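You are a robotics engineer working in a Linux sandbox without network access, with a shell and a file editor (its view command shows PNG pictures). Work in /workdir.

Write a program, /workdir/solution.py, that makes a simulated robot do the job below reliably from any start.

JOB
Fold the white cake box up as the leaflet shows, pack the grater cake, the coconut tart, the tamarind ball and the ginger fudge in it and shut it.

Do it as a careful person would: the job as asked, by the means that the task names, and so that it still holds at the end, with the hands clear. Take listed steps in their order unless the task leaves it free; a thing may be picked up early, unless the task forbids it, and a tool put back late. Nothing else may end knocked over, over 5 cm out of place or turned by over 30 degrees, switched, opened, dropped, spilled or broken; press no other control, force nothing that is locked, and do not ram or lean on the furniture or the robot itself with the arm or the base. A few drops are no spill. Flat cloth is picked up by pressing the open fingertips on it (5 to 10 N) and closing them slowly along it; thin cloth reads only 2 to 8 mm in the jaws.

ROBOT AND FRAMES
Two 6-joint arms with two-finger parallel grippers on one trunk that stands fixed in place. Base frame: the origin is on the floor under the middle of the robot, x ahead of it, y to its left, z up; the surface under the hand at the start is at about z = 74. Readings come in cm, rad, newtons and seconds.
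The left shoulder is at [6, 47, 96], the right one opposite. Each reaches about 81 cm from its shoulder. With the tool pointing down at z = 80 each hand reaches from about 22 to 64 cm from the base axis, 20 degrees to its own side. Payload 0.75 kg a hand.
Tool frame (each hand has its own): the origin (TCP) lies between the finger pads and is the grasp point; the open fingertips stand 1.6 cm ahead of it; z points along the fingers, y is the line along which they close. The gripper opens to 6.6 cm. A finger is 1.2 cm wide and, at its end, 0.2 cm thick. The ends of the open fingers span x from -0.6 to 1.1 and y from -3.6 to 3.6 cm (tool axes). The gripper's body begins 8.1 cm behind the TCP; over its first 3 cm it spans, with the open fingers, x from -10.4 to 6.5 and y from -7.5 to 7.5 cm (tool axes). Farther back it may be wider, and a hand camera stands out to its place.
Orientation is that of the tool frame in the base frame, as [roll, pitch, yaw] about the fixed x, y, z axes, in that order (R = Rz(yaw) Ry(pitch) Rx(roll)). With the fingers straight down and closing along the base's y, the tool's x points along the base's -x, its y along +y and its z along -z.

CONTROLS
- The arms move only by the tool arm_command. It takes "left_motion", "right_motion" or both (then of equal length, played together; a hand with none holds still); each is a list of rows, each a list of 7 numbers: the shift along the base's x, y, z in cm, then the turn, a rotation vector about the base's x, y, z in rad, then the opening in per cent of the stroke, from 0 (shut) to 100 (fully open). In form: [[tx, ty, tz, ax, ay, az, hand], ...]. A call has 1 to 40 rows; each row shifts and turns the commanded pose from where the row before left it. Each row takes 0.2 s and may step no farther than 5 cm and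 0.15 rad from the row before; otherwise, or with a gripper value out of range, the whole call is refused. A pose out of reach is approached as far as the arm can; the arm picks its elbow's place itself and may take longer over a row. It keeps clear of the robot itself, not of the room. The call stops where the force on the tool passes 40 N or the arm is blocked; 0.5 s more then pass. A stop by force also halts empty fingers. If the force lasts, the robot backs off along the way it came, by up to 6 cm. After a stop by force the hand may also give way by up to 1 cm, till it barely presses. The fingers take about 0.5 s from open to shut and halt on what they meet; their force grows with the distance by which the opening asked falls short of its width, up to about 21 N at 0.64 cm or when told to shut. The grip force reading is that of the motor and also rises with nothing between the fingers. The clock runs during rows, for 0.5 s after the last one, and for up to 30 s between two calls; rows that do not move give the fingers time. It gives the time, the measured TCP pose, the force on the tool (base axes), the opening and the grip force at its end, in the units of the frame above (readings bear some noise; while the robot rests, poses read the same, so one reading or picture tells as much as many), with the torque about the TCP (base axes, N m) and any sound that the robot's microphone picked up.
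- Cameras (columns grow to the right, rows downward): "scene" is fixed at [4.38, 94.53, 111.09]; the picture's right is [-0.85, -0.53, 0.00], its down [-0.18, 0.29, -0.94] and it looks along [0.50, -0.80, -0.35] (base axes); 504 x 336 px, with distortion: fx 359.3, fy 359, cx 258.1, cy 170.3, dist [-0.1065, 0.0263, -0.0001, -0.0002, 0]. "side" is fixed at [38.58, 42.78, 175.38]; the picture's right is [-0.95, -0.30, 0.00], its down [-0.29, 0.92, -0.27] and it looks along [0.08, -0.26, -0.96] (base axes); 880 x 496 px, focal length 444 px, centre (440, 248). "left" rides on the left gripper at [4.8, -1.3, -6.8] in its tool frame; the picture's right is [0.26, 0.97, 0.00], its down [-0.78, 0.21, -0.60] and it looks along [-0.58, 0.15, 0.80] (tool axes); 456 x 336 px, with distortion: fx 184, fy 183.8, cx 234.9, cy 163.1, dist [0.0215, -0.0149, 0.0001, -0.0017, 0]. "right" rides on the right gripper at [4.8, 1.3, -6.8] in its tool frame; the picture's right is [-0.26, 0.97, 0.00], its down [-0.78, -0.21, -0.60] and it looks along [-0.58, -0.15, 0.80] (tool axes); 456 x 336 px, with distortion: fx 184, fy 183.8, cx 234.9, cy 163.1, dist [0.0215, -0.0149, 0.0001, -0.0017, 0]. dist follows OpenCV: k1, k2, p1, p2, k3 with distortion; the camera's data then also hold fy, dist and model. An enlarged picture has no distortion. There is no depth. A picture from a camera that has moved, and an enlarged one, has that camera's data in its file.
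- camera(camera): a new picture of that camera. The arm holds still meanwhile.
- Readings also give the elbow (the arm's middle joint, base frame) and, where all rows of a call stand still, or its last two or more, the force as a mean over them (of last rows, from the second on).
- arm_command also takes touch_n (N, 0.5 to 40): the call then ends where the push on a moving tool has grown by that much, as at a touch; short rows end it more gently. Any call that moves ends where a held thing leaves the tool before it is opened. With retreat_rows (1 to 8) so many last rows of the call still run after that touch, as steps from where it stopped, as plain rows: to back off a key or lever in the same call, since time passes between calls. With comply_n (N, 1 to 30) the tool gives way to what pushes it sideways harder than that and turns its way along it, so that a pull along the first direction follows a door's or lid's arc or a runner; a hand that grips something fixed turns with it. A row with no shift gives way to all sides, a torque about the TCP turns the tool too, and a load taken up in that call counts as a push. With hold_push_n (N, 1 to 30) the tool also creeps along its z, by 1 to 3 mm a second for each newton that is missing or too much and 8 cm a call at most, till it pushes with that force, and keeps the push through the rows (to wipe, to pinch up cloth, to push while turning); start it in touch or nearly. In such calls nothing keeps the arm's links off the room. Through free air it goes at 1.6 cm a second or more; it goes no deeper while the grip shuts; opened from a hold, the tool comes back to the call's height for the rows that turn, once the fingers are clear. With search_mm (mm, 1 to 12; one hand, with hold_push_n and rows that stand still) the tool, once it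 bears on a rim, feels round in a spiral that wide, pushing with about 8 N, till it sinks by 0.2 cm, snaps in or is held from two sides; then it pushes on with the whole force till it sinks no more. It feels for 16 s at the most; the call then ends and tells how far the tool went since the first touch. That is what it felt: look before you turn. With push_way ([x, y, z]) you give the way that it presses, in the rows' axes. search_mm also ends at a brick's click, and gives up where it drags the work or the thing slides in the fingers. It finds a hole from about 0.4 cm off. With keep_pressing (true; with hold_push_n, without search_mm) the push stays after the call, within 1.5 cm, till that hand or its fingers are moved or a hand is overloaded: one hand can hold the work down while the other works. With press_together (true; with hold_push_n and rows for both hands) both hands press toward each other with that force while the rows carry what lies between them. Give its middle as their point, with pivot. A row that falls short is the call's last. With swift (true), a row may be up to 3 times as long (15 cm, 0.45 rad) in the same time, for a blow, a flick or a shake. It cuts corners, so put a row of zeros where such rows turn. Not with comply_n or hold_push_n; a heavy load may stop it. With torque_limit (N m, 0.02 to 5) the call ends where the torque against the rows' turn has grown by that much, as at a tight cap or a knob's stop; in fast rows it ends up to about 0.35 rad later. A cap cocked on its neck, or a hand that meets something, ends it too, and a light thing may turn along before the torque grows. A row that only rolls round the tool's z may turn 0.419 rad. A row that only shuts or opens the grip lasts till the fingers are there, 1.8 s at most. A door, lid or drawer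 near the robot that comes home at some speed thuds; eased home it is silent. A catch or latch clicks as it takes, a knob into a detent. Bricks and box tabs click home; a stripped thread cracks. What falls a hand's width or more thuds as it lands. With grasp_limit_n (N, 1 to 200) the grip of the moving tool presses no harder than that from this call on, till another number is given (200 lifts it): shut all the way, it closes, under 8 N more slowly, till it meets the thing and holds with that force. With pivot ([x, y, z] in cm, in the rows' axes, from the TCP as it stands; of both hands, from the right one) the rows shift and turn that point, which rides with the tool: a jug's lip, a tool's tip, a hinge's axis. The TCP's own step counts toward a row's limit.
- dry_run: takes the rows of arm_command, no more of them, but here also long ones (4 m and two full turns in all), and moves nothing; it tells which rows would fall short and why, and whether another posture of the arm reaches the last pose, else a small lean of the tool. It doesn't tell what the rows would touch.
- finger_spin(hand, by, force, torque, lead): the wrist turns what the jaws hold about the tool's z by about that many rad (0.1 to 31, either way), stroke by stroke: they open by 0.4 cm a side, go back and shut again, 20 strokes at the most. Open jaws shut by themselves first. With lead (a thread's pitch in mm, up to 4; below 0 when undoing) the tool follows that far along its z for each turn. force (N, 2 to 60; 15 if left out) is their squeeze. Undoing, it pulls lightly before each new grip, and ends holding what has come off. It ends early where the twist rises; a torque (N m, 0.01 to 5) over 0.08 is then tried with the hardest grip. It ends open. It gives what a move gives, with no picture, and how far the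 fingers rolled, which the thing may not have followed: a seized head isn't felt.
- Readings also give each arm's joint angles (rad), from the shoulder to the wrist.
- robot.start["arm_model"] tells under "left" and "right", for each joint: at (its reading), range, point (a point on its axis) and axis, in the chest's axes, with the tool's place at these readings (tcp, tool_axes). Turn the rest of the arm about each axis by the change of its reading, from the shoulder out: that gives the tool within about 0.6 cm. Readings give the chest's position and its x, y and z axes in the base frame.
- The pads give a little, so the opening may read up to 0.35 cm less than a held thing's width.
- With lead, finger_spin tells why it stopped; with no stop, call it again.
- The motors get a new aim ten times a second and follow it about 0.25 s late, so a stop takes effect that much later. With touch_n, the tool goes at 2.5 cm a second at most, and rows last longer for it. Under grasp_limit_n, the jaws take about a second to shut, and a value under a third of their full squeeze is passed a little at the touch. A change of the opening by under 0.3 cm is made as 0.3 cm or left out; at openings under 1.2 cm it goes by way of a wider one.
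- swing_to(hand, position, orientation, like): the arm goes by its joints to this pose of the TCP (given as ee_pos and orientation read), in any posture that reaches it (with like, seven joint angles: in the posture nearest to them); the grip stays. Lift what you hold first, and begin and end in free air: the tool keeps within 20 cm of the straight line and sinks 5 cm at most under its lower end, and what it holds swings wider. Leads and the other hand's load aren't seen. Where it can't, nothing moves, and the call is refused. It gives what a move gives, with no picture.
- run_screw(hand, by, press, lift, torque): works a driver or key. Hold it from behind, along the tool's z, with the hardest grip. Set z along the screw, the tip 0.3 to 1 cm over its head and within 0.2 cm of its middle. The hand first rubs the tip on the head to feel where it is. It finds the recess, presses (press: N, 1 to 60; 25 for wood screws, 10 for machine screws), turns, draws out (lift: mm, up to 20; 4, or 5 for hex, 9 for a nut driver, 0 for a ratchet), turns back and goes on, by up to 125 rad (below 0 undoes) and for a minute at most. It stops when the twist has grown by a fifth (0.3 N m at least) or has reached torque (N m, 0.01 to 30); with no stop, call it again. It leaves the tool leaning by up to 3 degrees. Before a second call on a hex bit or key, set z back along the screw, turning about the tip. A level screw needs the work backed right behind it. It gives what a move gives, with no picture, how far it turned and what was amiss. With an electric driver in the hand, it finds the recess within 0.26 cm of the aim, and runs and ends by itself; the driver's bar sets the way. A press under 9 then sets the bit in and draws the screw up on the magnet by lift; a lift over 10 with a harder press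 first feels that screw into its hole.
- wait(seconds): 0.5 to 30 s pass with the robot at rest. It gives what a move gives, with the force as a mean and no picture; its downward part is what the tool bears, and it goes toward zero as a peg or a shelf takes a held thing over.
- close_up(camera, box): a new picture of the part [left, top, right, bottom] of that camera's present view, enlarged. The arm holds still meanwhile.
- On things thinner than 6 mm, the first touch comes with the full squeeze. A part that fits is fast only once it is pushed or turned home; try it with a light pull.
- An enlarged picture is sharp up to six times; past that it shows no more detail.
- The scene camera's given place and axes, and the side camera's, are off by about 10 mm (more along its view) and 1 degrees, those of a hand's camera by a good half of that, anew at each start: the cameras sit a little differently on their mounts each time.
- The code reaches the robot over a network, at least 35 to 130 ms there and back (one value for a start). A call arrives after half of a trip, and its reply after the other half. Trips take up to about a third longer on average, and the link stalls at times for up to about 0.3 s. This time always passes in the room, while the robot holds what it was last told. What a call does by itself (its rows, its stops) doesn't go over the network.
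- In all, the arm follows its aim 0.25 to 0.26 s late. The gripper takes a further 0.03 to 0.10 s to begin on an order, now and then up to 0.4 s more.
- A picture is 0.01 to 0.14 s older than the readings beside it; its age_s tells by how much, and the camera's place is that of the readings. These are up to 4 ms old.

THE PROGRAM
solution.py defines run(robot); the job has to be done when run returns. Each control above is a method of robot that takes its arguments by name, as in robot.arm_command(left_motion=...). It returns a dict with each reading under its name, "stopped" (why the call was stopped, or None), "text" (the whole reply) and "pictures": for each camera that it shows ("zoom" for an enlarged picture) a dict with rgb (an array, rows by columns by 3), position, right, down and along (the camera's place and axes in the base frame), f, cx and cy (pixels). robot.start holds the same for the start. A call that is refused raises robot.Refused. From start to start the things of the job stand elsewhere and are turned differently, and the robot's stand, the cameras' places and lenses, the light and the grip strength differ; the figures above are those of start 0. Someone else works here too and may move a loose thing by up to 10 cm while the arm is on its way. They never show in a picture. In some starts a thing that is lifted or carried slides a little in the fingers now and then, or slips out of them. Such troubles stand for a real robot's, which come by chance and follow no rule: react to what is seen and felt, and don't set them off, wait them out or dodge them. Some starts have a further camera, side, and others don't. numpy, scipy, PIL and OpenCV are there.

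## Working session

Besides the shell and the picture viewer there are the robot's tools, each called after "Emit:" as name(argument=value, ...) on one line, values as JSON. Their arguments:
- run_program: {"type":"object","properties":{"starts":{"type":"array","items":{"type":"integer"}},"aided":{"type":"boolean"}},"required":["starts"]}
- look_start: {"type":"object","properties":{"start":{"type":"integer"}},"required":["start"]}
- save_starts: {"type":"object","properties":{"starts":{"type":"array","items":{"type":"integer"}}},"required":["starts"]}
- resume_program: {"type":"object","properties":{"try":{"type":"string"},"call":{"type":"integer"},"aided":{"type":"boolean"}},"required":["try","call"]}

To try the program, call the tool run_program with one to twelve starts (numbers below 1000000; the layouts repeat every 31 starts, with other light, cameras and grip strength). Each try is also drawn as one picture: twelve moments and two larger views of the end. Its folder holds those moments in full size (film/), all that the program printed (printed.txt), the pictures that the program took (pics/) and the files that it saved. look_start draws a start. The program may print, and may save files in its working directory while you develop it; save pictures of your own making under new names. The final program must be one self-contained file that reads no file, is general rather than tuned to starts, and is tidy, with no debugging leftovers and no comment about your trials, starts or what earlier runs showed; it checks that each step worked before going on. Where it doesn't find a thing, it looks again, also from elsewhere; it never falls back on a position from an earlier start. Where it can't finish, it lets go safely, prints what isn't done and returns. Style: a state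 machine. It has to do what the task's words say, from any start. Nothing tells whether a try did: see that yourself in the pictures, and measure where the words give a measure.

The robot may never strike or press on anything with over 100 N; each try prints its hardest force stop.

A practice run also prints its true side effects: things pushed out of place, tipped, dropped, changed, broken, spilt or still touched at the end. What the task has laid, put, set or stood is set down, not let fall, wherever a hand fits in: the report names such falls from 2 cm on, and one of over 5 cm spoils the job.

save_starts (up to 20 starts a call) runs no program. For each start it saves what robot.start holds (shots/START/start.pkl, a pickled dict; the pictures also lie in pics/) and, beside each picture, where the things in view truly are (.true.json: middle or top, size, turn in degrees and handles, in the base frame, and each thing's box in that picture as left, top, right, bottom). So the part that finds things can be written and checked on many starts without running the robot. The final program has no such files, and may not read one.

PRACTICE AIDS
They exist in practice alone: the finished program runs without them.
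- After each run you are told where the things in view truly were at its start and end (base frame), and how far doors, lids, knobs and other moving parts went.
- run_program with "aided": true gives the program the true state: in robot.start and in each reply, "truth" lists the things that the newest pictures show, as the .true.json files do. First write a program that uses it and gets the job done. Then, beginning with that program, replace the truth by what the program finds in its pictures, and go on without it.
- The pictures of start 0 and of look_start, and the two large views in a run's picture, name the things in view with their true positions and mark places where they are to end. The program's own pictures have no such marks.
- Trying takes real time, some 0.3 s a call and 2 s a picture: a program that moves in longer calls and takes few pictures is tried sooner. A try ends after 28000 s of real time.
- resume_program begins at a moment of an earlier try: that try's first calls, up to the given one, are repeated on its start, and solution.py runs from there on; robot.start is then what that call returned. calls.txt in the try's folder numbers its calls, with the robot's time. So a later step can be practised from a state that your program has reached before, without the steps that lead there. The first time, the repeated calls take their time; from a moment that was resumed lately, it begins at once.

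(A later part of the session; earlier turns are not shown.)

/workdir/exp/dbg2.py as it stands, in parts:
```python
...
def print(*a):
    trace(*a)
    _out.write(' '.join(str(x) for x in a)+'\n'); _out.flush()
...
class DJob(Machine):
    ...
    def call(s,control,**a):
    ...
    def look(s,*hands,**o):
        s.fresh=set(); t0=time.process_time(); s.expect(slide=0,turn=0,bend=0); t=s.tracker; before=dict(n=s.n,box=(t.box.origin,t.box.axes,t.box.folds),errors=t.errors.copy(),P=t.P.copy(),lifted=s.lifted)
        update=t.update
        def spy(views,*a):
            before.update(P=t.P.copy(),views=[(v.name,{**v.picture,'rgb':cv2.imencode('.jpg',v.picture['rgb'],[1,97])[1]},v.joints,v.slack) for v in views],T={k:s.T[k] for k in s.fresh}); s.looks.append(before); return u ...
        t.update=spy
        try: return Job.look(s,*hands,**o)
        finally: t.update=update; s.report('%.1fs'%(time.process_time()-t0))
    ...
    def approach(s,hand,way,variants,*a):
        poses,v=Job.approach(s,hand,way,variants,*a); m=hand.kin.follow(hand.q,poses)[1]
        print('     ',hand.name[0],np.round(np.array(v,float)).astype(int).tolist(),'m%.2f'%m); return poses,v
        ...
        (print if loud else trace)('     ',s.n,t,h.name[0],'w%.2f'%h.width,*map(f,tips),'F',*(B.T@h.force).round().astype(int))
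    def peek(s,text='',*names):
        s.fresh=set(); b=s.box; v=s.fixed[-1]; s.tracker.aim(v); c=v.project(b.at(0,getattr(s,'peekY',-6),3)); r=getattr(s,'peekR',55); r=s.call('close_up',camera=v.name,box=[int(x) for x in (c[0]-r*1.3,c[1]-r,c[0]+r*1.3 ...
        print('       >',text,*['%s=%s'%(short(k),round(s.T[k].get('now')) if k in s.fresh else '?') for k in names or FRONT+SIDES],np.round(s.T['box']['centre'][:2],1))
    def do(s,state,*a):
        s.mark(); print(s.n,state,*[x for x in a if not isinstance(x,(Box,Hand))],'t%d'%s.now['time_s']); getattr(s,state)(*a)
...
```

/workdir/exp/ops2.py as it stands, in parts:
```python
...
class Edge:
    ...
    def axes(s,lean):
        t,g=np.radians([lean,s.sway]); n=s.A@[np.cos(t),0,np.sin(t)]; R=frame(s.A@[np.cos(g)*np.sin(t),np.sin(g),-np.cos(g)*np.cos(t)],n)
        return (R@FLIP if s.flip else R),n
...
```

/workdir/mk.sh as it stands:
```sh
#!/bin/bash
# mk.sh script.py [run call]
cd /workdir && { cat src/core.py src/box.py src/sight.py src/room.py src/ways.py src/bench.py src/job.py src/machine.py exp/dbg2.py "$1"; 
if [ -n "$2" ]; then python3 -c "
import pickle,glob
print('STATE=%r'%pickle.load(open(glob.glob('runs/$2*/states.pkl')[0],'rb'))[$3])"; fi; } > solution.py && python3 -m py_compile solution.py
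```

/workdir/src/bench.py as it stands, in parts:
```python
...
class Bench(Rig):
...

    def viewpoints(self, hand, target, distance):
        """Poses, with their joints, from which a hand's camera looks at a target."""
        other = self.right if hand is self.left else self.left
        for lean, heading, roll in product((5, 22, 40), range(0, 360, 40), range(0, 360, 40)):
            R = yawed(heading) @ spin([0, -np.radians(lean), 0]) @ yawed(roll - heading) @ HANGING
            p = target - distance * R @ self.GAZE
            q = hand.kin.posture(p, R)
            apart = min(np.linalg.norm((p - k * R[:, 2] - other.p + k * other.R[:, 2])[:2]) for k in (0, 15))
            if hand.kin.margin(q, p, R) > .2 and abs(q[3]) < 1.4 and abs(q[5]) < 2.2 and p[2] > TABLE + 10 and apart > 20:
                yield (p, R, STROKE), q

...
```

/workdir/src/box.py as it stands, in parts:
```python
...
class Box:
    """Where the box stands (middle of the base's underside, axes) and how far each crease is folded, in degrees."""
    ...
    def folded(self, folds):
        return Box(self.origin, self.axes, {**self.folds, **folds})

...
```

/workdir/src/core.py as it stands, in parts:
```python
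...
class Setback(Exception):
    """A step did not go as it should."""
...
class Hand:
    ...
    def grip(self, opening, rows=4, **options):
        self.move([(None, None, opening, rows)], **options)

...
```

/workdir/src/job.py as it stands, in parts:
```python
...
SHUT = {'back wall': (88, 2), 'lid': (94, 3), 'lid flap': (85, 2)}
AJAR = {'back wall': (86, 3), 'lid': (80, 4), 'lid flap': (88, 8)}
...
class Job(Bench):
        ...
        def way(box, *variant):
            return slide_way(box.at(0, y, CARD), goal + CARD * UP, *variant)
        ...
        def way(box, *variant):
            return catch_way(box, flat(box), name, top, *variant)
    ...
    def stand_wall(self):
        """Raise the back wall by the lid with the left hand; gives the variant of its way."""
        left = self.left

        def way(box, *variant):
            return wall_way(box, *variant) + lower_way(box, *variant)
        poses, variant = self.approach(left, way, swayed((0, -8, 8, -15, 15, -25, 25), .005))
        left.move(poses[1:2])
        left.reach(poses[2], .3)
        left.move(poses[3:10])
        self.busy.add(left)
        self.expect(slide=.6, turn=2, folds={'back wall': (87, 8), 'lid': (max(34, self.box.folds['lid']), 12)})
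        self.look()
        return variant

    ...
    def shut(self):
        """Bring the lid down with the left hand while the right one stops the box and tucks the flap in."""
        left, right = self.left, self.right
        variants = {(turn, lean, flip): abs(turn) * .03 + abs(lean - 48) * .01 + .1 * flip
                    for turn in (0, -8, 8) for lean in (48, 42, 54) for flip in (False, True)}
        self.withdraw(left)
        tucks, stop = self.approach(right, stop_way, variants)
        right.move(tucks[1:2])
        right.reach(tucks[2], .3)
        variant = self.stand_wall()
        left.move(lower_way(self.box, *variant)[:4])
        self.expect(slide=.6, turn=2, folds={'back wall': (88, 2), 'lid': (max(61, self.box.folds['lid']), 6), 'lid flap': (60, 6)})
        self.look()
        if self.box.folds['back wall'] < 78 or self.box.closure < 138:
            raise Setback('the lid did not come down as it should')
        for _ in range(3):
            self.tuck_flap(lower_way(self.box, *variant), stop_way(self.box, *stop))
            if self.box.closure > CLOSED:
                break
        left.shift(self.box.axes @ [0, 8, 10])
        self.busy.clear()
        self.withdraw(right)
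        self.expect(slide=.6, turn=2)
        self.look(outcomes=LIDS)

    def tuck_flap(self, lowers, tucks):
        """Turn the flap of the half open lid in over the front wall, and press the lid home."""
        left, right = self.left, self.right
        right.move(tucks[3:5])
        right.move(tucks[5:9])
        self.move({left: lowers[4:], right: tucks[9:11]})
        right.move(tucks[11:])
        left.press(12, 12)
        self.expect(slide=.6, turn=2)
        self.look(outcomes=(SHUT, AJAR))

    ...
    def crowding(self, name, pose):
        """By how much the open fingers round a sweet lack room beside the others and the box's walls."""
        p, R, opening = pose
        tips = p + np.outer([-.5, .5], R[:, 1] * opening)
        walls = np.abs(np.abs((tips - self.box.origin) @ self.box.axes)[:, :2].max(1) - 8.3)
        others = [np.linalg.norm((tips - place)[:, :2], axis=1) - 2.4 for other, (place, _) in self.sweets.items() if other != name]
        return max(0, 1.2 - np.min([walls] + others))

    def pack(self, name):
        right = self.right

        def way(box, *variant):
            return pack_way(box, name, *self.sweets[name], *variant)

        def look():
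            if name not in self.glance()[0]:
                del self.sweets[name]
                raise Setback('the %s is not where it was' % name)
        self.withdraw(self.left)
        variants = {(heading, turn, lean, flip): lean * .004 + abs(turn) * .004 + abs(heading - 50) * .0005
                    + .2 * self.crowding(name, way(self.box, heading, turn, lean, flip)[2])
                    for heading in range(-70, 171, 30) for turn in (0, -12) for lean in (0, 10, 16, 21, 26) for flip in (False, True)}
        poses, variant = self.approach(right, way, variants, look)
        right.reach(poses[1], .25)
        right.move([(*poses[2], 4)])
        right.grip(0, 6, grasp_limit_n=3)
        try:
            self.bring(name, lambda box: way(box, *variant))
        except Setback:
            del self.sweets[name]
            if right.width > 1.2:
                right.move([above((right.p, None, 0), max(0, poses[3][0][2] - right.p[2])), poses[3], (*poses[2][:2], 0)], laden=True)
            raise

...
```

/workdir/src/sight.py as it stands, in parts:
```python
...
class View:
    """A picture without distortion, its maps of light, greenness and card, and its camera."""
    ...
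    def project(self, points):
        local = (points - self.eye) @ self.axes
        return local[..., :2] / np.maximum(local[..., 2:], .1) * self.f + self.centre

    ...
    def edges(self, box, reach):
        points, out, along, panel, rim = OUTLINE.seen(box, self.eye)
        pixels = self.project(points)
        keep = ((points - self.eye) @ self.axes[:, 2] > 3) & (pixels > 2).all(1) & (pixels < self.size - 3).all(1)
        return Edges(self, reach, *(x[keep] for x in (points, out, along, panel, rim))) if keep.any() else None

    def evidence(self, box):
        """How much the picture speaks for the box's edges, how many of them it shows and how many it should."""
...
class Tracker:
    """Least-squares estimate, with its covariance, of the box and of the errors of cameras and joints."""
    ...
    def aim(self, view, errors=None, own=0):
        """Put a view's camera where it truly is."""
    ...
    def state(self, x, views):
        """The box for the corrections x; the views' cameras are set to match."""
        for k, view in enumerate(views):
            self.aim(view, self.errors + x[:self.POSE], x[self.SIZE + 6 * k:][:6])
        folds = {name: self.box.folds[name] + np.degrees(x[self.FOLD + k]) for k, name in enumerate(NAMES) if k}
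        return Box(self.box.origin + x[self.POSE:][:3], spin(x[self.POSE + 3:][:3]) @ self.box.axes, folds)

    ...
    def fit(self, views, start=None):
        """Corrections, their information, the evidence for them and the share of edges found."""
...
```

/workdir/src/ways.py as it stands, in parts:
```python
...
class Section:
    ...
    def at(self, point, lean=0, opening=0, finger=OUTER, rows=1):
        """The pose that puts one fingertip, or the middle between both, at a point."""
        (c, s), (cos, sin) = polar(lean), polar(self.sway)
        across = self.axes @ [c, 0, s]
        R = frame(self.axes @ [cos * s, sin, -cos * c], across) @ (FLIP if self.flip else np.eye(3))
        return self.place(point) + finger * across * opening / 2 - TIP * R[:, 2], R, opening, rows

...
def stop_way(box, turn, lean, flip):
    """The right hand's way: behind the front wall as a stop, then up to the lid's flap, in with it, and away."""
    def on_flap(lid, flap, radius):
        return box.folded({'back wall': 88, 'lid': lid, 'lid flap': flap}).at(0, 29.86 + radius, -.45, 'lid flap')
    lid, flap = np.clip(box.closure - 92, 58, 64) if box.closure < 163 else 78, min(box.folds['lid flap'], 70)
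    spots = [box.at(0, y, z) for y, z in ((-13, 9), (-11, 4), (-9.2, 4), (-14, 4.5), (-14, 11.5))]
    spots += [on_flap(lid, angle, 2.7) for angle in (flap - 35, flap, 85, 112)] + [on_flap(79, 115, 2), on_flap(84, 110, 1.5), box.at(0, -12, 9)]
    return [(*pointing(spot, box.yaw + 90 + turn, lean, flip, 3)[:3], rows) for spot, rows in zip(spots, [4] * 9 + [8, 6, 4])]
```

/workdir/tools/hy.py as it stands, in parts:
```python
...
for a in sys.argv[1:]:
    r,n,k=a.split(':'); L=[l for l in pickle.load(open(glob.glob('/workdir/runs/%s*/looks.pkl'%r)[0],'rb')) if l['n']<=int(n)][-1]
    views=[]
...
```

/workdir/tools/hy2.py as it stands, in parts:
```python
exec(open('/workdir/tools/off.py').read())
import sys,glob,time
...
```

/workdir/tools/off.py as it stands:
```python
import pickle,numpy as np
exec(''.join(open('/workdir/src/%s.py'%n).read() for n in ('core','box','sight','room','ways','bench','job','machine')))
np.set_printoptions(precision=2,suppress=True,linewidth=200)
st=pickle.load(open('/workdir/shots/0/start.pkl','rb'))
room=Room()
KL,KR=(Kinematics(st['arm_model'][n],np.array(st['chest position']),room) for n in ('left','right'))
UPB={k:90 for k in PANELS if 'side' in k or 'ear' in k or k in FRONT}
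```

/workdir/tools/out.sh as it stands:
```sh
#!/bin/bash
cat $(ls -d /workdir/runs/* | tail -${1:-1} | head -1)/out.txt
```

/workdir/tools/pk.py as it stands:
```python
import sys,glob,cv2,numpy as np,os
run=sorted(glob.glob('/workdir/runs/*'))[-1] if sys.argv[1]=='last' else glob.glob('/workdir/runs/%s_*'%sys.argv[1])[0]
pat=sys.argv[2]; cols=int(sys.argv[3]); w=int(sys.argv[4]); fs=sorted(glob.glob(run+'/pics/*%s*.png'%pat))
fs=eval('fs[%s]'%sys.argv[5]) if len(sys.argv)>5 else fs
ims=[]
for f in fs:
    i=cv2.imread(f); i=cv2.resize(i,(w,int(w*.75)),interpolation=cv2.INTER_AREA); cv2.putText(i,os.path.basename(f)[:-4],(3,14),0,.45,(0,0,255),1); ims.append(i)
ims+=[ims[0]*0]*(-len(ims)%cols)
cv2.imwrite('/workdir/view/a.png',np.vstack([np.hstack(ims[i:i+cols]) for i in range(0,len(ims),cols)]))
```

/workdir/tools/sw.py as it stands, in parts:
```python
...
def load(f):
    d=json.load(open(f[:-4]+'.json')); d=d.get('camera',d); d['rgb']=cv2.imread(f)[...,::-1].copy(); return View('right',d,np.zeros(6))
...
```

Emit:
resume_program(try="181_start18", call=661, aided=true)

```text
start 18: the program ran to its end; ended at 1059 s after 60 calls; force stops 0; side effects: sweet tray was pushed out of place; sweet box back is still touched; sweet box lid is still touched; ginger fudge was let fall 4 cm into its place; picture: runs/182_start18/film.png
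truly, at the start (base frame, cm): white cake box middle [52.9, 35.3, 74.1], turned -8.0 degrees; grater cake middle [52.9, 2.2, 75.5], turned -160.0 degrees; white cake box inside top [53.0, 35.5, 74.3], turned -8.0 degrees; coconut tart middle [45.2, 0.1, 75.4], turned -164.0 degrees; tamarind ball middle [55.2, -5.9, 75.7], turned -164.0 degrees; ginger fudge middle [47.5, -8.0, 75.4], turned -84.0 degrees; white cake box left side middle [42.4, 36.8, 74.1], turned to 0.0 degrees (shut 90.0, open 0.0); white cake box left front ear middle [40.9, 25.7, 74.1], turned to -0.0 degrees (shut 90.0, open 0.0); white cake box left back ear middle [44.0, 47.8, 74.1], turned to 0.0 degrees (shut 90.0, open 0.0); white cake box front wall middle [51.4, 24.3, 74.1], turned to -0.0 degrees (shut 90.0, open 0.0); white cake box back wall middle [54.5, 46.3, 74.1], turned to -0.0 degrees (shut 90.0, open 0.0); cooling tray middle [50.2, -2.9, 74.6], turned -164.0 degrees; white cake box wall top middle [51.0, 21.5, 74.1], turned to -0.0 degrees (shut 90.0, open 0.0); white cake box inner wall middle [50.6, 18.8, 74.1], turned to 0.0 degrees (shut 90.0, open 0.0); white cake box left lid wing middle [46.6, 58.5, 74.1], turned to 0.0 degrees (shut 90.0, open 0.0); white cake box right side middle [63.5, 33.8, 74.1], turned to 0.0 degrees (shut 90.0, open 0.0)
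truly, at the end (base frame, cm): white cake box middle [41.0, 18.4, 74.1], turned -11.0 degrees; grater cake middle [44.8, 19.1, 75.4], turned -103.0 degrees; white cake box inside top [41.1, 18.5, 74.3], turned -11.0 degrees; coconut tart middle [37.6, 16.0, 75.3], turned -135.0 degrees; tamarind ball middle [43.9, 15.1, 75.6], turned -135.0 degrees; ginger fudge middle [38.8, 21.8, 75.3], turned -11.0 degrees; white cake box back wall middle [42.7, 26.9, 76.6], turned to 89.9 degrees (shut 90.0, open 0.0); white cake box left back ear middle [37.3, 27.6, 76.6], turned to 89.6 degrees (shut 90.0, open 0.0); white cake box lid flap middle [39.3, 9.2, 78.9], turned to 35.5 degrees (shut 90.0, open 0.0); white cake box lid middle [41.1, 18.9, 79.5], turned to 86.7 degrees (shut 90.0, open 0.0); white cake box right back ear middle [47.9, 25.6, 76.6], turned to 89.6 degrees (shut 90.0, open 0.0); white cake box wall top middle [39.5, 10.2, 79.1], turned to 89.3 degrees (shut 90.0, open 0.0); white cake box front wall middle [39.4, 9.8, 76.6], turned to 89.4 degrees (shut 90.0, open 0.0); white cake box inner wall middle [39.6, 10.6, 76.6], turned to 89.9 degrees (shut 90.0, open 0.0); white cake box left lid wing middle [33.9, 19.8, 77.7], turned to 102.0 degrees (shut 90.0, open 0.0); white cake box left front ear middle [34.3, 11.2, 76.6], turned to 89.6 degrees (shut 90.0, open 0.0)
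truly, parts that move: white cake box left side turns from 90 (shut) to 0 (open) degrees: 0 at the start, 0 to 148.4 on the way, 89.2 at the end; white cake box left front ear turns from 90 (shut) to 0 (open) degrees: -0 at the start, -28.1 to 158.8 on the way, 89.6 at the end; white cake box left back ear turns from 90 (shut) to 0 (open) degrees: 0 at the start, -28.7 to 159.6 on the way, 89.6 at the end; white cake box front wall turns from 90 (shut) to 0 (open) degrees: -0 at the start, -6.1 to 90.8 on the way, 89.4 at the end; white cake box back wall turns from 90 (shut) to 0 (open) degrees: -0 at the start, -2.7 to 90.5 on the way, 89.9 at the end; white cake box wall top turns from 90 (shut) to 0 (open) degrees: -0 at the start, -2.8 to 97.3 on the way, 89.3 at the end; white cake box inner wall turns from 90 (shut) to 0 (open) degrees: 0 at the start, -7.6 to 108.9 on the way, 89.9 at the end; white cake box left lid wing turns from 90 (shut) to 0 (open) degrees: 0 at the start, 0 to 172 on the way, 102 at the end
```

```bash
cd /workdir; tools/out.sh | tail -32 | cut -c1-130; python3 tools/pk.py last zoom 4 340 -14:-2
```

```text
      702 4r l w6.60 (0.1 9.4 3.2) (-0.0 4.0 7.0) F 4 4 5
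      702 4r r w2.90 (-1.3 -6.7 9.2) (1.6 -6.7 9.3) F 1 -3 6
       >  bwall=86 lid=76 flap=84 [41.  18.5]
      704 4r l w6.60 (-0.4 9.5 2.2) (-0.4 4.0 5.9) F 2 4 6
      704 4r r w2.87 (-1.3 -7.3 6.6) (1.6 -7.3 6.6) F 1 -1 4
       >  bwall=87 lid=85 flap=59 [41.  18.6]
      706 4r l w6.60 (-0.5 9.3 1.8) (-0.5 3.9 5.6) F -3 5 6
      706 4r r w2.87 (-1.3 -7.5 6.2) (1.5 -7.6 6.2) F 3 2 4
       >  bwall=88 lid=86 flap=53 [41.  18.6]
      708 2r l w6.60 (-0.5 9.3 1.7) (-0.5 3.9 5.6) F -6 4 8
      708 2r r w2.87 (-1.3 -7.6 6.0) (1.5 -7.7 6.0) F 2 0 5
       >  bwall=88 lid=86 flap=49 [41.  18.6]
      710 4r r w2.87 (-1.8 -11.7 8.6) (1.1 -11.7 8.6) F 4 11 -6
       >  bwall=90 lid=86 flap=45 [41.  18.5]
      712 4rP l w6.60 (-0.4 9.1 1.4) (-0.5 3.7 5.3) F -8 5 15
       >  bwall=90 lid=86 flap=37 [41.  18.4]
      714 4rP l w6.60 (-0.4 9.1 1.4) (-0.5 3.7 5.3) F -7 5 16
       >  bwall=90 lid=87 flap=36 [41.  18.4]
      716 4rP l w6.60 (-0.4 9.0 1.4) (-0.4 3.7 5.3) F -7 5 14
       >  bwall=90 lid=87 flap=36 [41.  18.4]
   721 0.55 2.0s (40.1 16.6 -10) d[-0.9 -1.8  0.1] 1 lid=87/87 flap=77/36
EXC 721 isinstance(x,(Box,Hand))],'t%d'%s.now['time_s']); getattr(s,state)(*a)
                                                                                                      ~~~~~~~~~~~~~~~~^^^^
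  File "solution.py", line 1561, in shut
    self.tuck_flap(lower_way(self.box, *variant), stop_way(self.box, *stop))
    ~~~~~~~~~~~~~~^^^^^^^^^^^^^^^^^^^^^^^^^^^^^^^^^^^^^^^^^^^^^^^^^^^^^^^^^^
  File "solution.py", line 2036, in tuck
    t(*a); raise SystemError
           ^^^^^^^^^^^^^^^^^
SystemError

END 721
```

View /workdir/view/a.png

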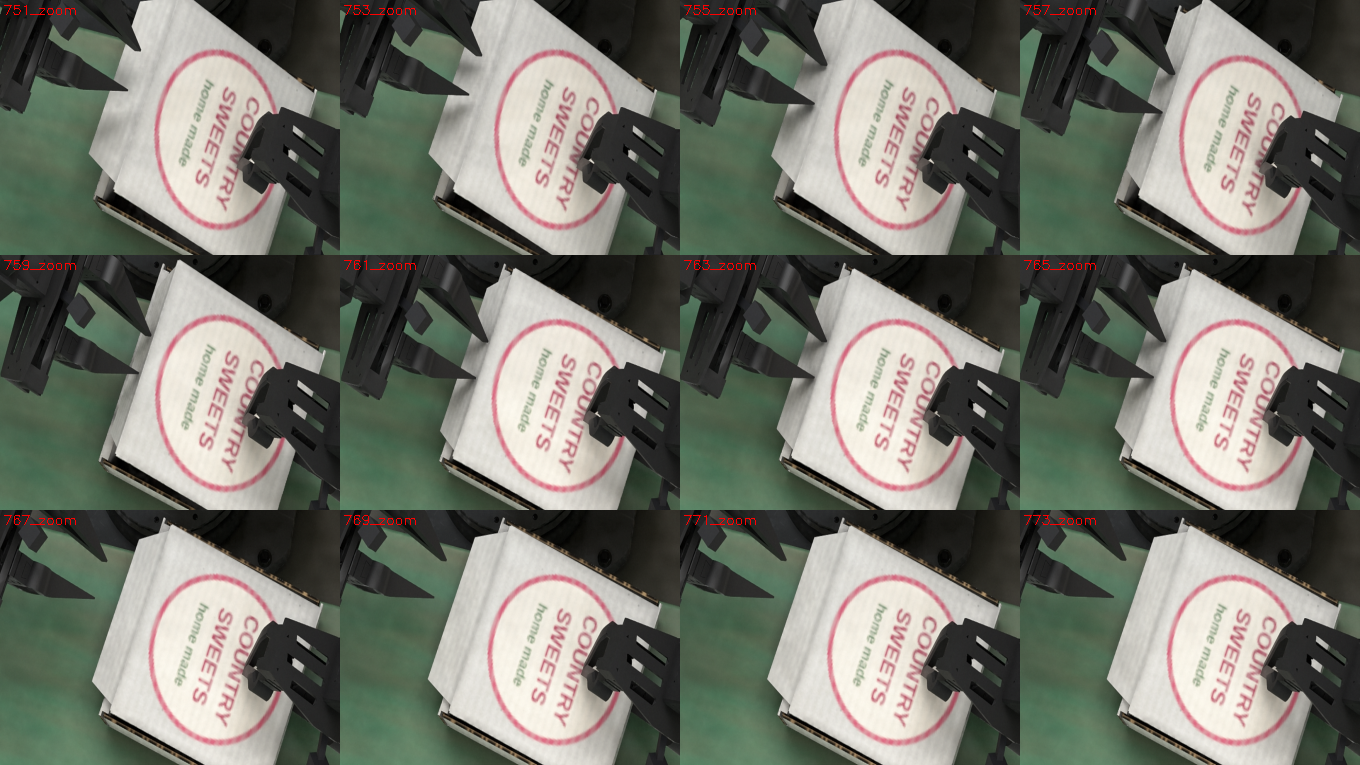

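```bash
cd /workdir; cat > exp/s1.py <<'E'
def script(j):
    t=j.tuck_flap; pk=j.peek
    def peek(*a):
        j.fresh=set(); b=j.box; v=j.fixed[-1]; j.tracker.aim(v); c=v.project(b.at(0,-2,3)); r=55; j.call('close_up',camera=v.name,box=[int(x) for x in (c[0]-r*1.3,c[1]-r,c[0]+r*1.3,c[1]+r)])
        g=lambda k:j.T[k]['now'] if k in j.fresh else np.nan
        B=b.folded({'back wall':g('back wall'),'lid':g('lid')}) if np.isfinite(g('back wall')+g('lid')) else b
        loc=lambda p:(b.axes.T@(p-b.origin))[1:].round(1)
        print('>> w%.0f l%.0f f%.0f world %.0f'%(g('back wall'),g('lid'),g('lid flap'),g('back wall')+g('lid')+g('lid flap')-180),'crease',loc(B.at(0,29.86,0,'lid')),'tip',loc(j.right.tip))
    def tuck(*a):
        j.peek=peek; j.each=('x',); j.split=3
        t(*a); raise SystemError
    j.tuck_flap=tuck
    j.do('shut')
E
./mk.sh exp/s1.py 181_start27 607; cat > tools/s3.sh <<'E'
#!/bin/bash
f=$(ls -d /workdir/runs/* | tail -1)/out.txt; grep '>>' $f | tail -n +${1:-6} | head -${2:-10}; grep -B1 EXC $f | head -1
E
chmod +x tools/s3.sh
```

```text
(no output)
```

Emit:
resume_program(try="181_start27", call=607, aided=true)

```text
start 27: the program ran to its end; ended at 1002 s after 71 calls; force stops 0; side effects: sweet tray was pushed out of place; sweet box back is still touched; sweet box lid is still touched; picture: runs/183_start27/film.png
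truly, at the start (base frame, cm): white cake box middle [47.6, 32.9, 74.1], turned 6.0 degrees; grater cake middle [52.3, -2.8, 75.5], turned 180.0 degrees; white cake box inside top [47.6, 33.1, 74.3], turned 6.0 degrees; coconut tart middle [44.4, -2.2, 75.4], turned 176.0 degrees; tamarind ball middle [51.7, -11.2, 75.7], turned 176.0 degrees; ginger fudge middle [43.7, -10.6, 75.4], turned -104.0 degrees; cracked valve middle [37.0, -58.0, 75.0], turned -90.0 degrees; new valve middle [45.0, -67.0, 75.0], turned -90.0 degrees; white cake box left side middle [37.0, 31.7, 74.1], turned to 0.0 degrees (shut 90.0, open 0.0); pump piston middle [60.0, -75.0, 81.9], turned -90.0 degrees; white cake box left back ear middle [35.8, 42.7, 74.1], turned to 0.0 degrees (shut 90.0, open 0.0); white cake box left front ear middle [38.3, 20.5, 74.1], turned to -0.0 degrees (shut 90.0, open 0.0); white cake box front wall middle [48.8, 21.8, 74.1], turned to -0.0 degrees (shut 90.0, open 0.0); white cake box back wall middle [46.3, 44.0, 74.1], turned to -0.0 degrees (shut 90.0, open 0.0); pump head plate middle [38.0, -92.0, 74.6], turned -90.0 degrees; white cake box wall top middle [49.2, 19.1, 74.1], turned to -0.0 degrees (shut 90.0, open 0.0)
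truly, at the end (base frame, cm): white cake box middle [37.1, 15.9, 74.1], turned -11.0 degrees; grater cake middle [40.5, 17.4, 75.4], turned 168.0 degrees; white cake box inside top [37.1, 16.1, 74.3], turned -11.0 degrees; coconut tart middle [33.3, 13.5, 75.3], turned -156.0 degrees; tamarind ball middle [39.4, 12.4, 75.6], turned -157.0 degrees; ginger fudge middle [34.6, 19.5, 75.3], turned -102.0 degrees; white cake box back wall middle [38.8, 24.5, 76.6], turned to 87.9 degrees (shut 90.0, open 0.0); white cake box right back ear middle [44.0, 23.0, 76.6], turned to 89.5 degrees (shut 90.0, open 0.0); white cake box left back ear middle [33.4, 25.2, 76.6], turned to 89.9 degrees (shut 90.0, open 0.0); white cake box lid middle [37.2, 16.6, 78.7], turned to 94.4 degrees (shut 90.0, open 0.0); white cake box wall top middle [35.4, 7.7, 79.1], turned to 88.9 degrees (shut 90.0, open 0.0); white cake box front wall middle [35.3, 7.4, 76.6], turned to 89.4 degrees (shut 90.0, open 0.0); white cake box inner wall middle [35.5, 8.1, 76.6], turned to 90.2 degrees (shut 90.0, open 0.0); white cake box lid flap middle [35.6, 8.6, 76.4], turned to 85.4 degrees (shut 90.0, open 0.0); white cake box right lid wing middle [44.4, 14.9, 76.8], turned to 99.7 degrees (shut 90.0, open 0.0); white cake box left lid wing middle [30.0, 17.8, 76.8], turned to 101.9 degrees (shut 90.0, open 0.0)
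truly, parts that move: white cake box left side turns from 90 (shut) to 0 (open) degrees: 0 at the start, 0 to 159.9 on the way, 89.4 at the end; white cake box left back ear turns from 90 (shut) to 0 (open) degrees: 0 at the start, -69.6 to 157.3 on the way, 89.9 at the end; white cake box left front ear turns from 90 (shut) to 0 (open) degrees: -0 at the start, -69.3 to 158.5 on the way, 89.6 at the end; white cake box front wall turns from 90 (shut) to 0 (open) degrees: -0 at the start, -5.8 to 91.3 on the way, 89.4 at the end; white cake box back wall turns from 90 (shut) to 0 (open) degrees: -0 at the start, -2.8 to 90.5 on the way, 87.9 at the end; white cake box wall top turns from 90 (shut) to 0 (open) degrees: -0 at the start, -2.6 to 98.3 on the way, 88.9 at the end; white cake box right side turns from 90 (shut) to 0 (open) degrees: 0 at the start, 0 to 148.3 on the way, 90.1 at the end; white cake box inner wall turns from 90 (shut) to 0 (open) degrees: 0 at the start, -10.1 to 108.4 on the way, 90.2 at the end
```

```bash
cd /workdir; tools/s3.sh 4 12; grep '>>' -A0 runs/182_start18/out.txt | head -1; grep -A1 " r w" runs/182_start18/out.txt | grep -v "^--" | head -12 | cut -c1-90
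```

```text
>> w90 l58 f61 world 29 crease [-5.2 13.7] tip [-9.5 13.3]
>> w90 l58 f61 world 29 crease [-5.2 13.7] tip [-8.3 12.6]
>> w90 l58 f71 world 39 crease [-5.2 13.7] tip [-8.  11.9]
>> w88 l62 f83 world 53 crease [-5.2 13.4] tip [-7.5 11.2]
>> w85 l66 f103 world 74 crease [-5.1 13.1] tip [-6.8 10.5]
>> w85 l66 f110 world 81 crease [-5.1 13.1] tip [-6.6 10.2]
>> w84 l70 f110 world 84 crease [-5.5 12.3] tip [-6.9  8.9]
>> w85 l75 f108 world 89 crease [-6.3 10.6] tip [-7.1  7.5]
>> w86 l80 f106 world 92 crease [-6.8  9.1] tip [-7.3  6.4]
>> w87 l84 f99 world 90 crease [-7.1  8. ] tip [-7.6  5.9]
>> w87 l86 f91 world 84 crease [-7.2  7.2] tip [-7.7  5.7]
>> w87 l86 f91 world 84 crease [-7.2  7.2] tip [-10.6   8.1]
   678 0.79 2.0s (36.9 16.3 -11) d[-0.2  0.4  0. ] -0 lid=91/94 flap=85/85
      690 4r r w2.87 (-1.6 -14.1 4.5) (1.3 -14.1 4.5) F 6 9 -8
       >  bwall=90 lid=59 flap=? [40.7 18. ]
      692 4r r w2.87 (-1.4 -13.8 11.4) (1.5 -13.8 11.4) F -1 0 -6
       >  bwall=90 lid=59 flap=59 [40.7 17.9]
      694 4r r w2.87 (-1.6 -7.2 15.2) (1.2 -7.2 15.3) F -4 -10 2
       >  bwall=90 lid=59 flap=59 [40.8 17.9]
      696 4r r w2.87 (-1.7 -7.4 13.6) (1.2 -7.3 13.6) F 2 4 5
       >  bwall=90 lid=59 flap=59 [40.8 17.9]
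      698 4r r w2.87 (-1.5 -6.8 12.6) (1.4 -6.8 12.6) F -5 -12 3
       >  bwall=90 lid=59 flap=65 [40.8 17.9]
      700 4r r w2.90 (-1.4 -6.0 11.7) (1.5 -6.0 11.7) F -8 -23 5
       >  bwall=84 lid=68 flap=82 [40.9 18.1]
```

```bash
cd /workdir; cat > tools/pv.py <<'E'
exec(open('/workdir/tools/off.py').read())
import sys,glob
for a in sys.argv[1:]:
    r,n=a.split(':'); L=[l for l in pickle.load(open(glob.glob('/workdir/runs/%s*/looks.pkl'%r)[0],'rb')) if l['n']<=int(n)][-1]
    views=[]
    for name,p,j,sl in L['views']:
        v=View(name,{**p,'rgb':cv2.imdecode(p['rgb'],1)},j); v.slack=sl; v.rgb=cv2.imdecode(p['rgb'],1); views.append(v)
    t=Tracker({'left':KL,'right':KR}); t.box=Box(*L['box']); t.errors=L['errors'].copy(); t.P=L['P'].copy()
    s,sh,x,H=t.fit(views); b=t.state(x,views); print(a,'%.2f'%sh,[(v.name,v.evidence(b).round().astype(int).tolist()) for v in views],{k:round(b.folds[k]) for k in ('back wall','lid','lid flap')},x[36:42].round(2))
    ims=[]
    for v in views:
        im=np.ascontiguousarray(np.uint8(np.clip(np.exp(v.colour)*200,0,255))[...,::-1]); e=v.edges(b,2)
        if e:
            like=(e.like*[.6,1,1,1,.6]).max(1)
            for p,k,l in zip(e.pixels,e.known[:,2],like): cv2.circle(im,tuple(p.astype(int)),2,(255,0,0) if not k else (0,255,0) if l>.25 else (0,0,255),-1)
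        ims.append(cv2.resize(im,(400,300)))
    cv2.imwrite('/workdir/view/a.png',np.hstack(ims))
E
python3 tools/pv.py 181_start10:629
```

```text
181_start10:629 0.28 [('scene', [-249, 0, 107]), ('side', [-36, 44, 115]), ('left', [-14, 23, 68]), ('right', [11, 24, 26])] {'back wall': 91, 'lid': 70, 'lid flap': 62} [-0.78  0.11  0.    0.   -0.   -0.02]
```

View /workdir/view/a.png

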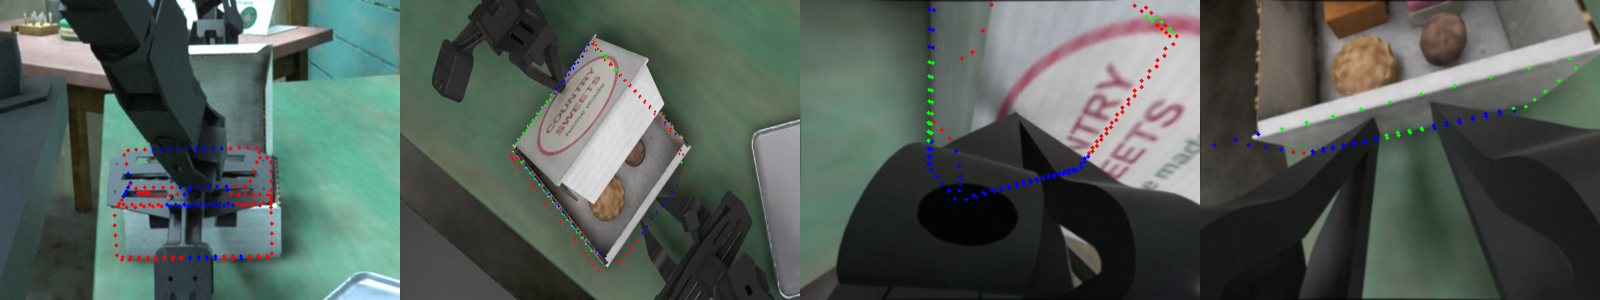

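```bash
cd /workdir; python3 - <<'E'
import re
p='src/ways.py'; s=open(p).read()
s=s.replace("np.clip(box.closure - 92, 58, 64) if box.closure < 163 else 78, min","np.clip(box.closure - 89, 60, 64) if box.closure < 163 else 77, min")
s=s.replace("""    spots += [on_flap(lid, angle, 2.7) for angle in (flap - 35, flap, 85, 112)] + [on_flap(79, 115, 2), on_flap(84, 110, 1.5), box.at(0, -12, 9)]
""","""    spots += [on_flap(lid + sag, angle, 2.7) for sag, angle in ((0, flap - 35), (0, flap), (1, 85), (2, 114))]
    spots += [on_flap(80, 118, 2.1), on_flap(84, 110, 1.5), box.at(0, -12, 9)]
""")
open(p,'w').write(s)
p='src/bench.py'; s=open(p).read()
s=s.replace("""    def viewpoints(self""","""    def peer(self, **options):
        \"\"\"A look past hands that may hide the box; if they do, the expectation stands.\"\"\"
        with suppress(Setback):
            self.look(**options)

    def viewpoints(self""")
open(p,'w').write(s)
p='src/job.py'; s=open(p).read()
s=s.replace("""'lid': (max(34, self.box.folds['lid']), 12)})
        self.look()""","""'lid': (max(34, self.box.folds['lid']), 12)})
        self.peer()""")
s=s.replace("""'lid flap': (60, 6)})
        self.look()""","""'lid flap': (60, 6)})
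        self.peer()""")
s=s.replace("self.look(outcomes=(SHUT, AJAR))","self.peer(outcomes=(SHUT, AJAR))")
s=s.replace("""        right.grip(0, 6, grasp_limit_n=3)
""","""        right.grip(0, 6, grasp_limit_n=3)
        right.grip(0, 3, grasp_limit_n=5)
""")
open(p,'w').write(s)
E
sed -i 's/def peek(s,text/def peek(s,text/' exp/dbg2.py; grep -n "peer\|peek" src/*.py | head
cat > exp/p1.py <<'E'
def script(j):
    j.verbose='r'
    c=j.call
    def call(control,**a):
        r=c(control,**a)
        if control=='arm_command' and 'right_motion' in a and j.right.opening==0: print('   gf',r['right_grasp_force'])
        return r
    j.call=call
    j.do('pack','ginger fudge')
E
./mk.sh exp/p1.py 181_start18 538
```

```text
src/bench.py:49:    def peer(self, **options):
src/job.py:340:        self.peer()
src/job.py:366:        self.peer()
src/job.py:388:        self.peer(outcomes=(SHUT, AJAR))
```

Emit:
resume_program(try="181_start18", call=538, aided=true)

```text
start 18: the program ran to its end; ended at 838 s after 17 calls; force stops 0; side effects: sweet tray was pushed out of place; picture: runs/184_start18/film.png
truly, at the start (base frame, cm): white cake box middle [52.9, 35.3, 74.1], turned -8.0 degrees; grater cake middle [52.9, 2.2, 75.5], turned -160.0 degrees; white cake box inside top [53.0, 35.5, 74.3], turned -8.0 degrees; coconut tart middle [45.2, 0.1, 75.4], turned -164.0 degrees; tamarind ball middle [55.2, -5.9, 75.7], turned -164.0 degrees; ginger fudge middle [47.5, -8.0, 75.4], turned -84.0 degrees; white cake box left side middle [42.4, 36.8, 74.1], turned to 0.0 degrees (shut 90.0, open 0.0); white cake box left front ear middle [40.9, 25.7, 74.1], turned to -0.0 degrees (shut 90.0, open 0.0); white cake box left back ear middle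 [44.0, 47.8, 74.1], turned to 0.0 degrees (shut 90.0, open 0.0); white cake box front wall middle [51.4, 24.3, 74.1], turned to -0.0 degrees (shut 90.0, open 0.0); white cake box back wall middle [54.5, 46.3, 74.1], turned to -0.0 degrees (shut 90.0, open 0.0); cooling tray middle [50.2, -2.9, 74.6], turned -164.0 degrees; white cake box wall top middle [51.0, 21.5, 74.1], turned to -0.0 degrees (shut 90.0, open 0.0); white cake box inner wall middle [50.6, 18.8, 74.1], turned to 0.0 degrees (shut 90.0, open 0.0); white cake box left lid wing middle [46.6, 58.5, 74.1], turned to 0.0 degrees (shut 90.0, open 0.0); white cake box right side middle [63.5, 33.8, 74.1], turned to 0.0 degrees (shut 90.0, open 0.0)
truly, at the end (base frame, cm): white cake box middle [40.3, 4.8, 74.1], turned -15.0 degrees; grater cake middle [43.8, 5.4, 75.4], turned -104.0 degrees; white cake box inside top [40.4, 4.9, 74.3], turned -15.0 degrees; coconut tart middle [51.0, -11.7, 75.4], turned -164.0 degrees; tamarind ball middle [61.1, -17.5, 75.7], turned -164.0 degrees; ginger fudge middle [38.3, 8.5, 75.3], turned -14.0 degrees; white cake box left back ear middle [37.2, 14.3, 76.6], turned to 87.5 degrees (shut 90.0, open 0.0); white cake box left side middle [32.4, 6.8, 76.6], turned to 89.3 degrees (shut 90.0, open 0.0); white cake box back wall middle [43.0, 15.1, 75.6], turned to 36.2 degrees (shut 90.0, open 0.0); white cake box right back ear middle [47.7, 11.5, 76.6], turned to 88.1 degrees (shut 90.0, open 0.0); white cake box wall top middle [38.2, -3.3, 79.1], turned to 90.4 degrees (shut 90.0, open 0.0); white cake box right side middle [48.2, 2.7, 76.6], turned to 89.8 degrees (shut 90.0, open 0.0); white cake box inner wall middle [38.3, -3.0, 76.6], turned to 88.8 degrees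 (shut 90.0, open 0.0); white cake box left front ear middle [33.2, -2.0, 76.6], turned to 89.6 degrees (shut 90.0, open 0.0); white cake box front wall middle [38.1, -3.6, 76.6], turned to 89.4 degrees (shut 90.0, open 0.0); white cake box left lid wing middle [37.8, 23.8, 84.0], turned to 102.7 degrees (shut 90.0, open 0.0)
truly, parts that move: white cake box left side turns from 90 (shut) to 0 (open) degrees: 0 at the start, 0 to 148.4 on the way, 89.3 at the end; white cake box left front ear turns from 90 (shut) to 0 (open) degrees: -0 at the start, -28.1 to 158.8 on the way, 89.6 at the end; white cake box left back ear turns from 90 (shut) to 0 (open) degrees: 0 at the start, -28.7 to 159.6 on the way, 87.5 at the end; white cake box front wall turns from 90 (shut) to 0 (open) degrees: -0 at the start, -6.1 to 90.8 on the way, 89.4 at the end; white cake box back wall turns from 90 (shut) to 0 (open) degrees: -0 at the start, -2.7 to 90.5 on the way, 36.2 at the end; white cake box wall top turns from 90 (shut) to 0 (open) degrees: -0 at the start, -2.8 to 97.3 on the way, 90.4 at the end; white cake box inner wall turns from 90 (shut) to 0 (open) degrees: 0 at the start, -7.6 to 108.9 on the way, 88.8 at the end; white cake box left lid wing turns from 90 (shut) to 0 (open) degrees: 0 at the start, 0 to 172 on the way, 102.7 at the end
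```

```bash
cd /workdir; tools/out.sh | tail -n +8 | cut -c1-130
```

```text
      545 6r r w4.98 (19.7 -22.6 1.1) (17.9 -17.9 1.1) F -4 -4 4
   gf 4.6
      546 3r r w4.98 (19.7 -22.5 1.1) (18.0 -17.9 1.1) F -3 -4 4
   gf 4.8
      547 21r r w4.98 (-0.6 3.2 8.1) (-5.6 3.2 8.2) F -6 -18 0
   gf 4.2
   551 0.87 0.3s (39.9 5.0 -14) d[-0.7  0.2  0.1] -0 fwall=90/89 top=86/90 inner=93/89 bwall=36/36 lid=6/? flap=61/? Lside=90/90 L
      552 4r r w4.98 (-0.7 3.0 3.4) (-5.7 3.0 3.4) F 1 4 2
   gf 4.8
      553 4r r w4.98 (-0.4 3.4 1.5) (-5.4 3.4 1.4) F -3 -13 4
   gf 4.3
      554 5r r w5.87 (0.1 3.5 1.6) (-5.8 3.5 1.5) F -3 -6 3
      555 5r r w5.87 (0.0 3.6 10.2) (-5.8 3.6 10.2) F -1 -2 -7
      width 4.98
END 555
```

```bash
cd /workdir; grep -n " pack " runs/181_start18/out.txt | head -3; cat > exp/p2.py <<'E'
def script(j):
    c=j.call; lim={'n':5}
    def call(control,**a):
        if a.get('grasp_limit_n')==5: a['grasp_limit_n']=lim['n']
        r=c(control,**a)
        if 'grasp_limit_n' in a: print('   lim',a['grasp_limit_n'],'gf',r['right_grasp_force'],'w',r['right_width'])
        return r
    j.call=call
    for name,n in (('grater cake',6.5),('ginger fudge',12),('coconut tart',8),('tamarind ball',5)):
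        lim['n']=n; j.do('pack',name)
E
./mk.sh exp/p2.py 181_start18 $(grep " pack " runs/181_start18/out.txt | head -1 | cut -d' ' -f1)
```

```text
125:521 pack grater cake t784
130:538 pack ginger fudge t813
140:565 pack ginger fudge t852
```

Emit:
resume_program(try="181_start18", call=521, aided=true)

```text
start 18: the program ran to its end; ended at 896 s after 73 calls; force stops 0; side effects: sweet tray was pushed out of place; picture: runs/185_start18/film.png
truly, at the start (base frame, cm): white cake box middle [52.9, 35.3, 74.1], turned -8.0 degrees; grater cake middle [52.9, 2.2, 75.5], turned -160.0 degrees; white cake box inside top [53.0, 35.5, 74.3], turned -8.0 degrees; coconut tart middle [45.2, 0.1, 75.4], turned -164.0 degrees; tamarind ball middle [55.2, -5.9, 75.7], turned -164.0 degrees; ginger fudge middle [47.5, -8.0, 75.4], turned -84.0 degrees; white cake box left side middle [42.4, 36.8, 74.1], turned to 0.0 degrees (shut 90.0, open 0.0); white cake box left front ear middle [40.9, 25.7, 74.1], turned to -0.0 degrees (shut 90.0, open 0.0); white cake box left back ear middle [44.0, 47.8, 74.1], turned to 0.0 degrees (shut 90.0, open 0.0); white cake box front wall middle [51.4, 24.3, 74.1], turned to -0.0 degrees (shut 90.0, open 0.0); white cake box back wall middle [54.5, 46.3, 74.1], turned to -0.0 degrees (shut 90.0, open 0.0); cooling tray middle [50.2, -2.9, 74.6], turned -164.0 degrees; white cake box wall top middle [51.0, 21.5, 74.1], turned to -0.0 degrees (shut 90.0, open 0.0); white cake box inner wall middle [50.6, 18.8, 74.1], turned to 0.0 degrees (shut 90.0, open 0.0); white cake box left lid wing middle [46.6, 58.5, 74.1], turned to 0.0 degrees (shut 90.0, open 0.0); white cake box right side middle [63.5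, 33.8, 74.1], turned to 0.0 degrees (shut 90.0, open 0.0)
truly, at the end (base frame, cm): white cake box middle [40.5, 4.8, 74.1], turned -15.0 degrees; grater cake middle [43.9, 5.5, 75.4], turned -104.0 degrees; white cake box inside top [40.5, 5.0, 74.3], turned -15.0 degrees; coconut tart middle [37.2, 2.7, 75.3], turned -138.0 degrees; tamarind ball middle [43.0, 1.8, 75.6], turned -138.0 degrees; ginger fudge middle [38.4, 8.7, 75.3], turned -15.0 degrees; white cake box wall top middle [38.4, -3.3, 79.1], turned to 90.4 degrees (shut 90.0, open 0.0); white cake box right side middle [48.4, 2.8, 76.6], turned to 89.8 degrees (shut 90.0, open 0.0); white cake box right front ear middle [43.4, -4.6, 76.6], turned to 89.6 degrees (shut 90.0, open 0.0); white cake box inner wall middle [38.5, -2.9, 76.6], turned to 88.8 degrees (shut 90.0, open 0.0); white cake box front wall middle [38.3, -3.6, 76.6], turned to 89.4 degrees (shut 90.0, open 0.0); white cake box left front ear middle [33.3, -2.0, 76.6], turned to 89.6 degrees (shut 90.0, open 0.0); white cake box right back ear middle [47.8, 11.6, 76.6], turned to 88.1 degrees (shut 90.0, open 0.0); white cake box left side middle [32.5, 6.8, 76.6], turned to 89.3 degrees (shut 90.0, open 0.0); white cake box lid flap middle [46.6, 28.5, 89.8], turned to 58.8 degrees (shut 90.0, open 0.0); white cake box left back ear middle [37.3, 14.3, 76.6], turned to 87.5 degrees (shut 90.0, open 0.0)
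truly, parts that move: white cake box left side turns from 90 (shut) to 0 (open) degrees: 0 at the start, 0 to 148.4 on the way, 89.3 at the end; white cake box left front ear turns from 90 (shut) to 0 (open) degrees: -0 at the start, -28.1 to 158.8 on the way, 89.6 at the end; white cake box left back ear turns from 90 (shut) to 0 (open) degrees: 0 at the start, -28.7 to 159.6 on the way, 87.5 at the end; white cake box front wall turns from 90 (shut) to 0 (open) degrees: -0 at the start, -6.1 to 90.8 on the way, 89.4 at the end; white cake box back wall turns from 90 (shut) to 0 (open) degrees: -0 at the start, -2.7 to 90.5 on the way, 36.3 at the end; white cake box wall top turns from 90 (shut) to 0 (open) degrees: -0 at the start, -2.8 to 97.3 on the way, 90.4 at the end; white cake box inner wall turns from 90 (shut) to 0 (open) degrees: 0 at the start, -7.6 to 108.9 on the way, 88.8 at the end; white cake box left lid wing turns from 90 (shut) to 0 (open) degrees: 0 at the start, 0 to 172 on the way, 102.7 at the end
```

```bash
cd /workdir; tools/out.sh | grep "lim\|width\|EXC\|Setb" | cut -c1-130
```

```text
   lim 3 gf 3.1 w 3.8
   lim 6.5 gf 5.0 w 3.63
      width 3.63
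   lim 3 gf 4.1 w 5.02
   lim 12 gf 11.0 w 4.98
      width 4.98
   lim 3 gf 1.7 w 4.65
   lim 8 gf 4.6 w 4.39
      width 4.39
   lim 3 gf 4.3 w 3.17
   lim 5 gf 4.2 w 3.17
      width 3.17
```

```bash
cd /workdir; python3 - <<'E'
p='src/job.py'; s=open(p).read()
old=s[s.index("        variants = {(heading, turn, lean, flip): lean * .004"):s.index("        poses, variant = self.approach(right, way, variants, look)")]
new='''        variants = {variant: cost(*variant) for variant in product(range(-70, 171, 30), (0, -12), (0, 10, 16, 21, 26), (False, True))}
'''
s=s.replace(old,new)
s=s.replace('''                raise Setback('the %s is not where it was' % name)
''','''                raise Setback('the %s is not where it was' % name)

        def cost(heading, turn, lean, flip):
            pick = way(self.box, heading, turn, lean, flip)[2]
            return (lean + abs(turn)) * .004 + abs(heading - 50) * .0005 + .2 * self.crowding(name, pick) + .08 * (pick[2] - 5.6)
''')
open(p,'w').write(s)
E
cat > exp/s2.py <<'E'
def script(j):
    j.verbose='r'
    j.do('shut')
E
./mk.sh exp/s2.py 181_start18 661
```

```text
(no output)
```

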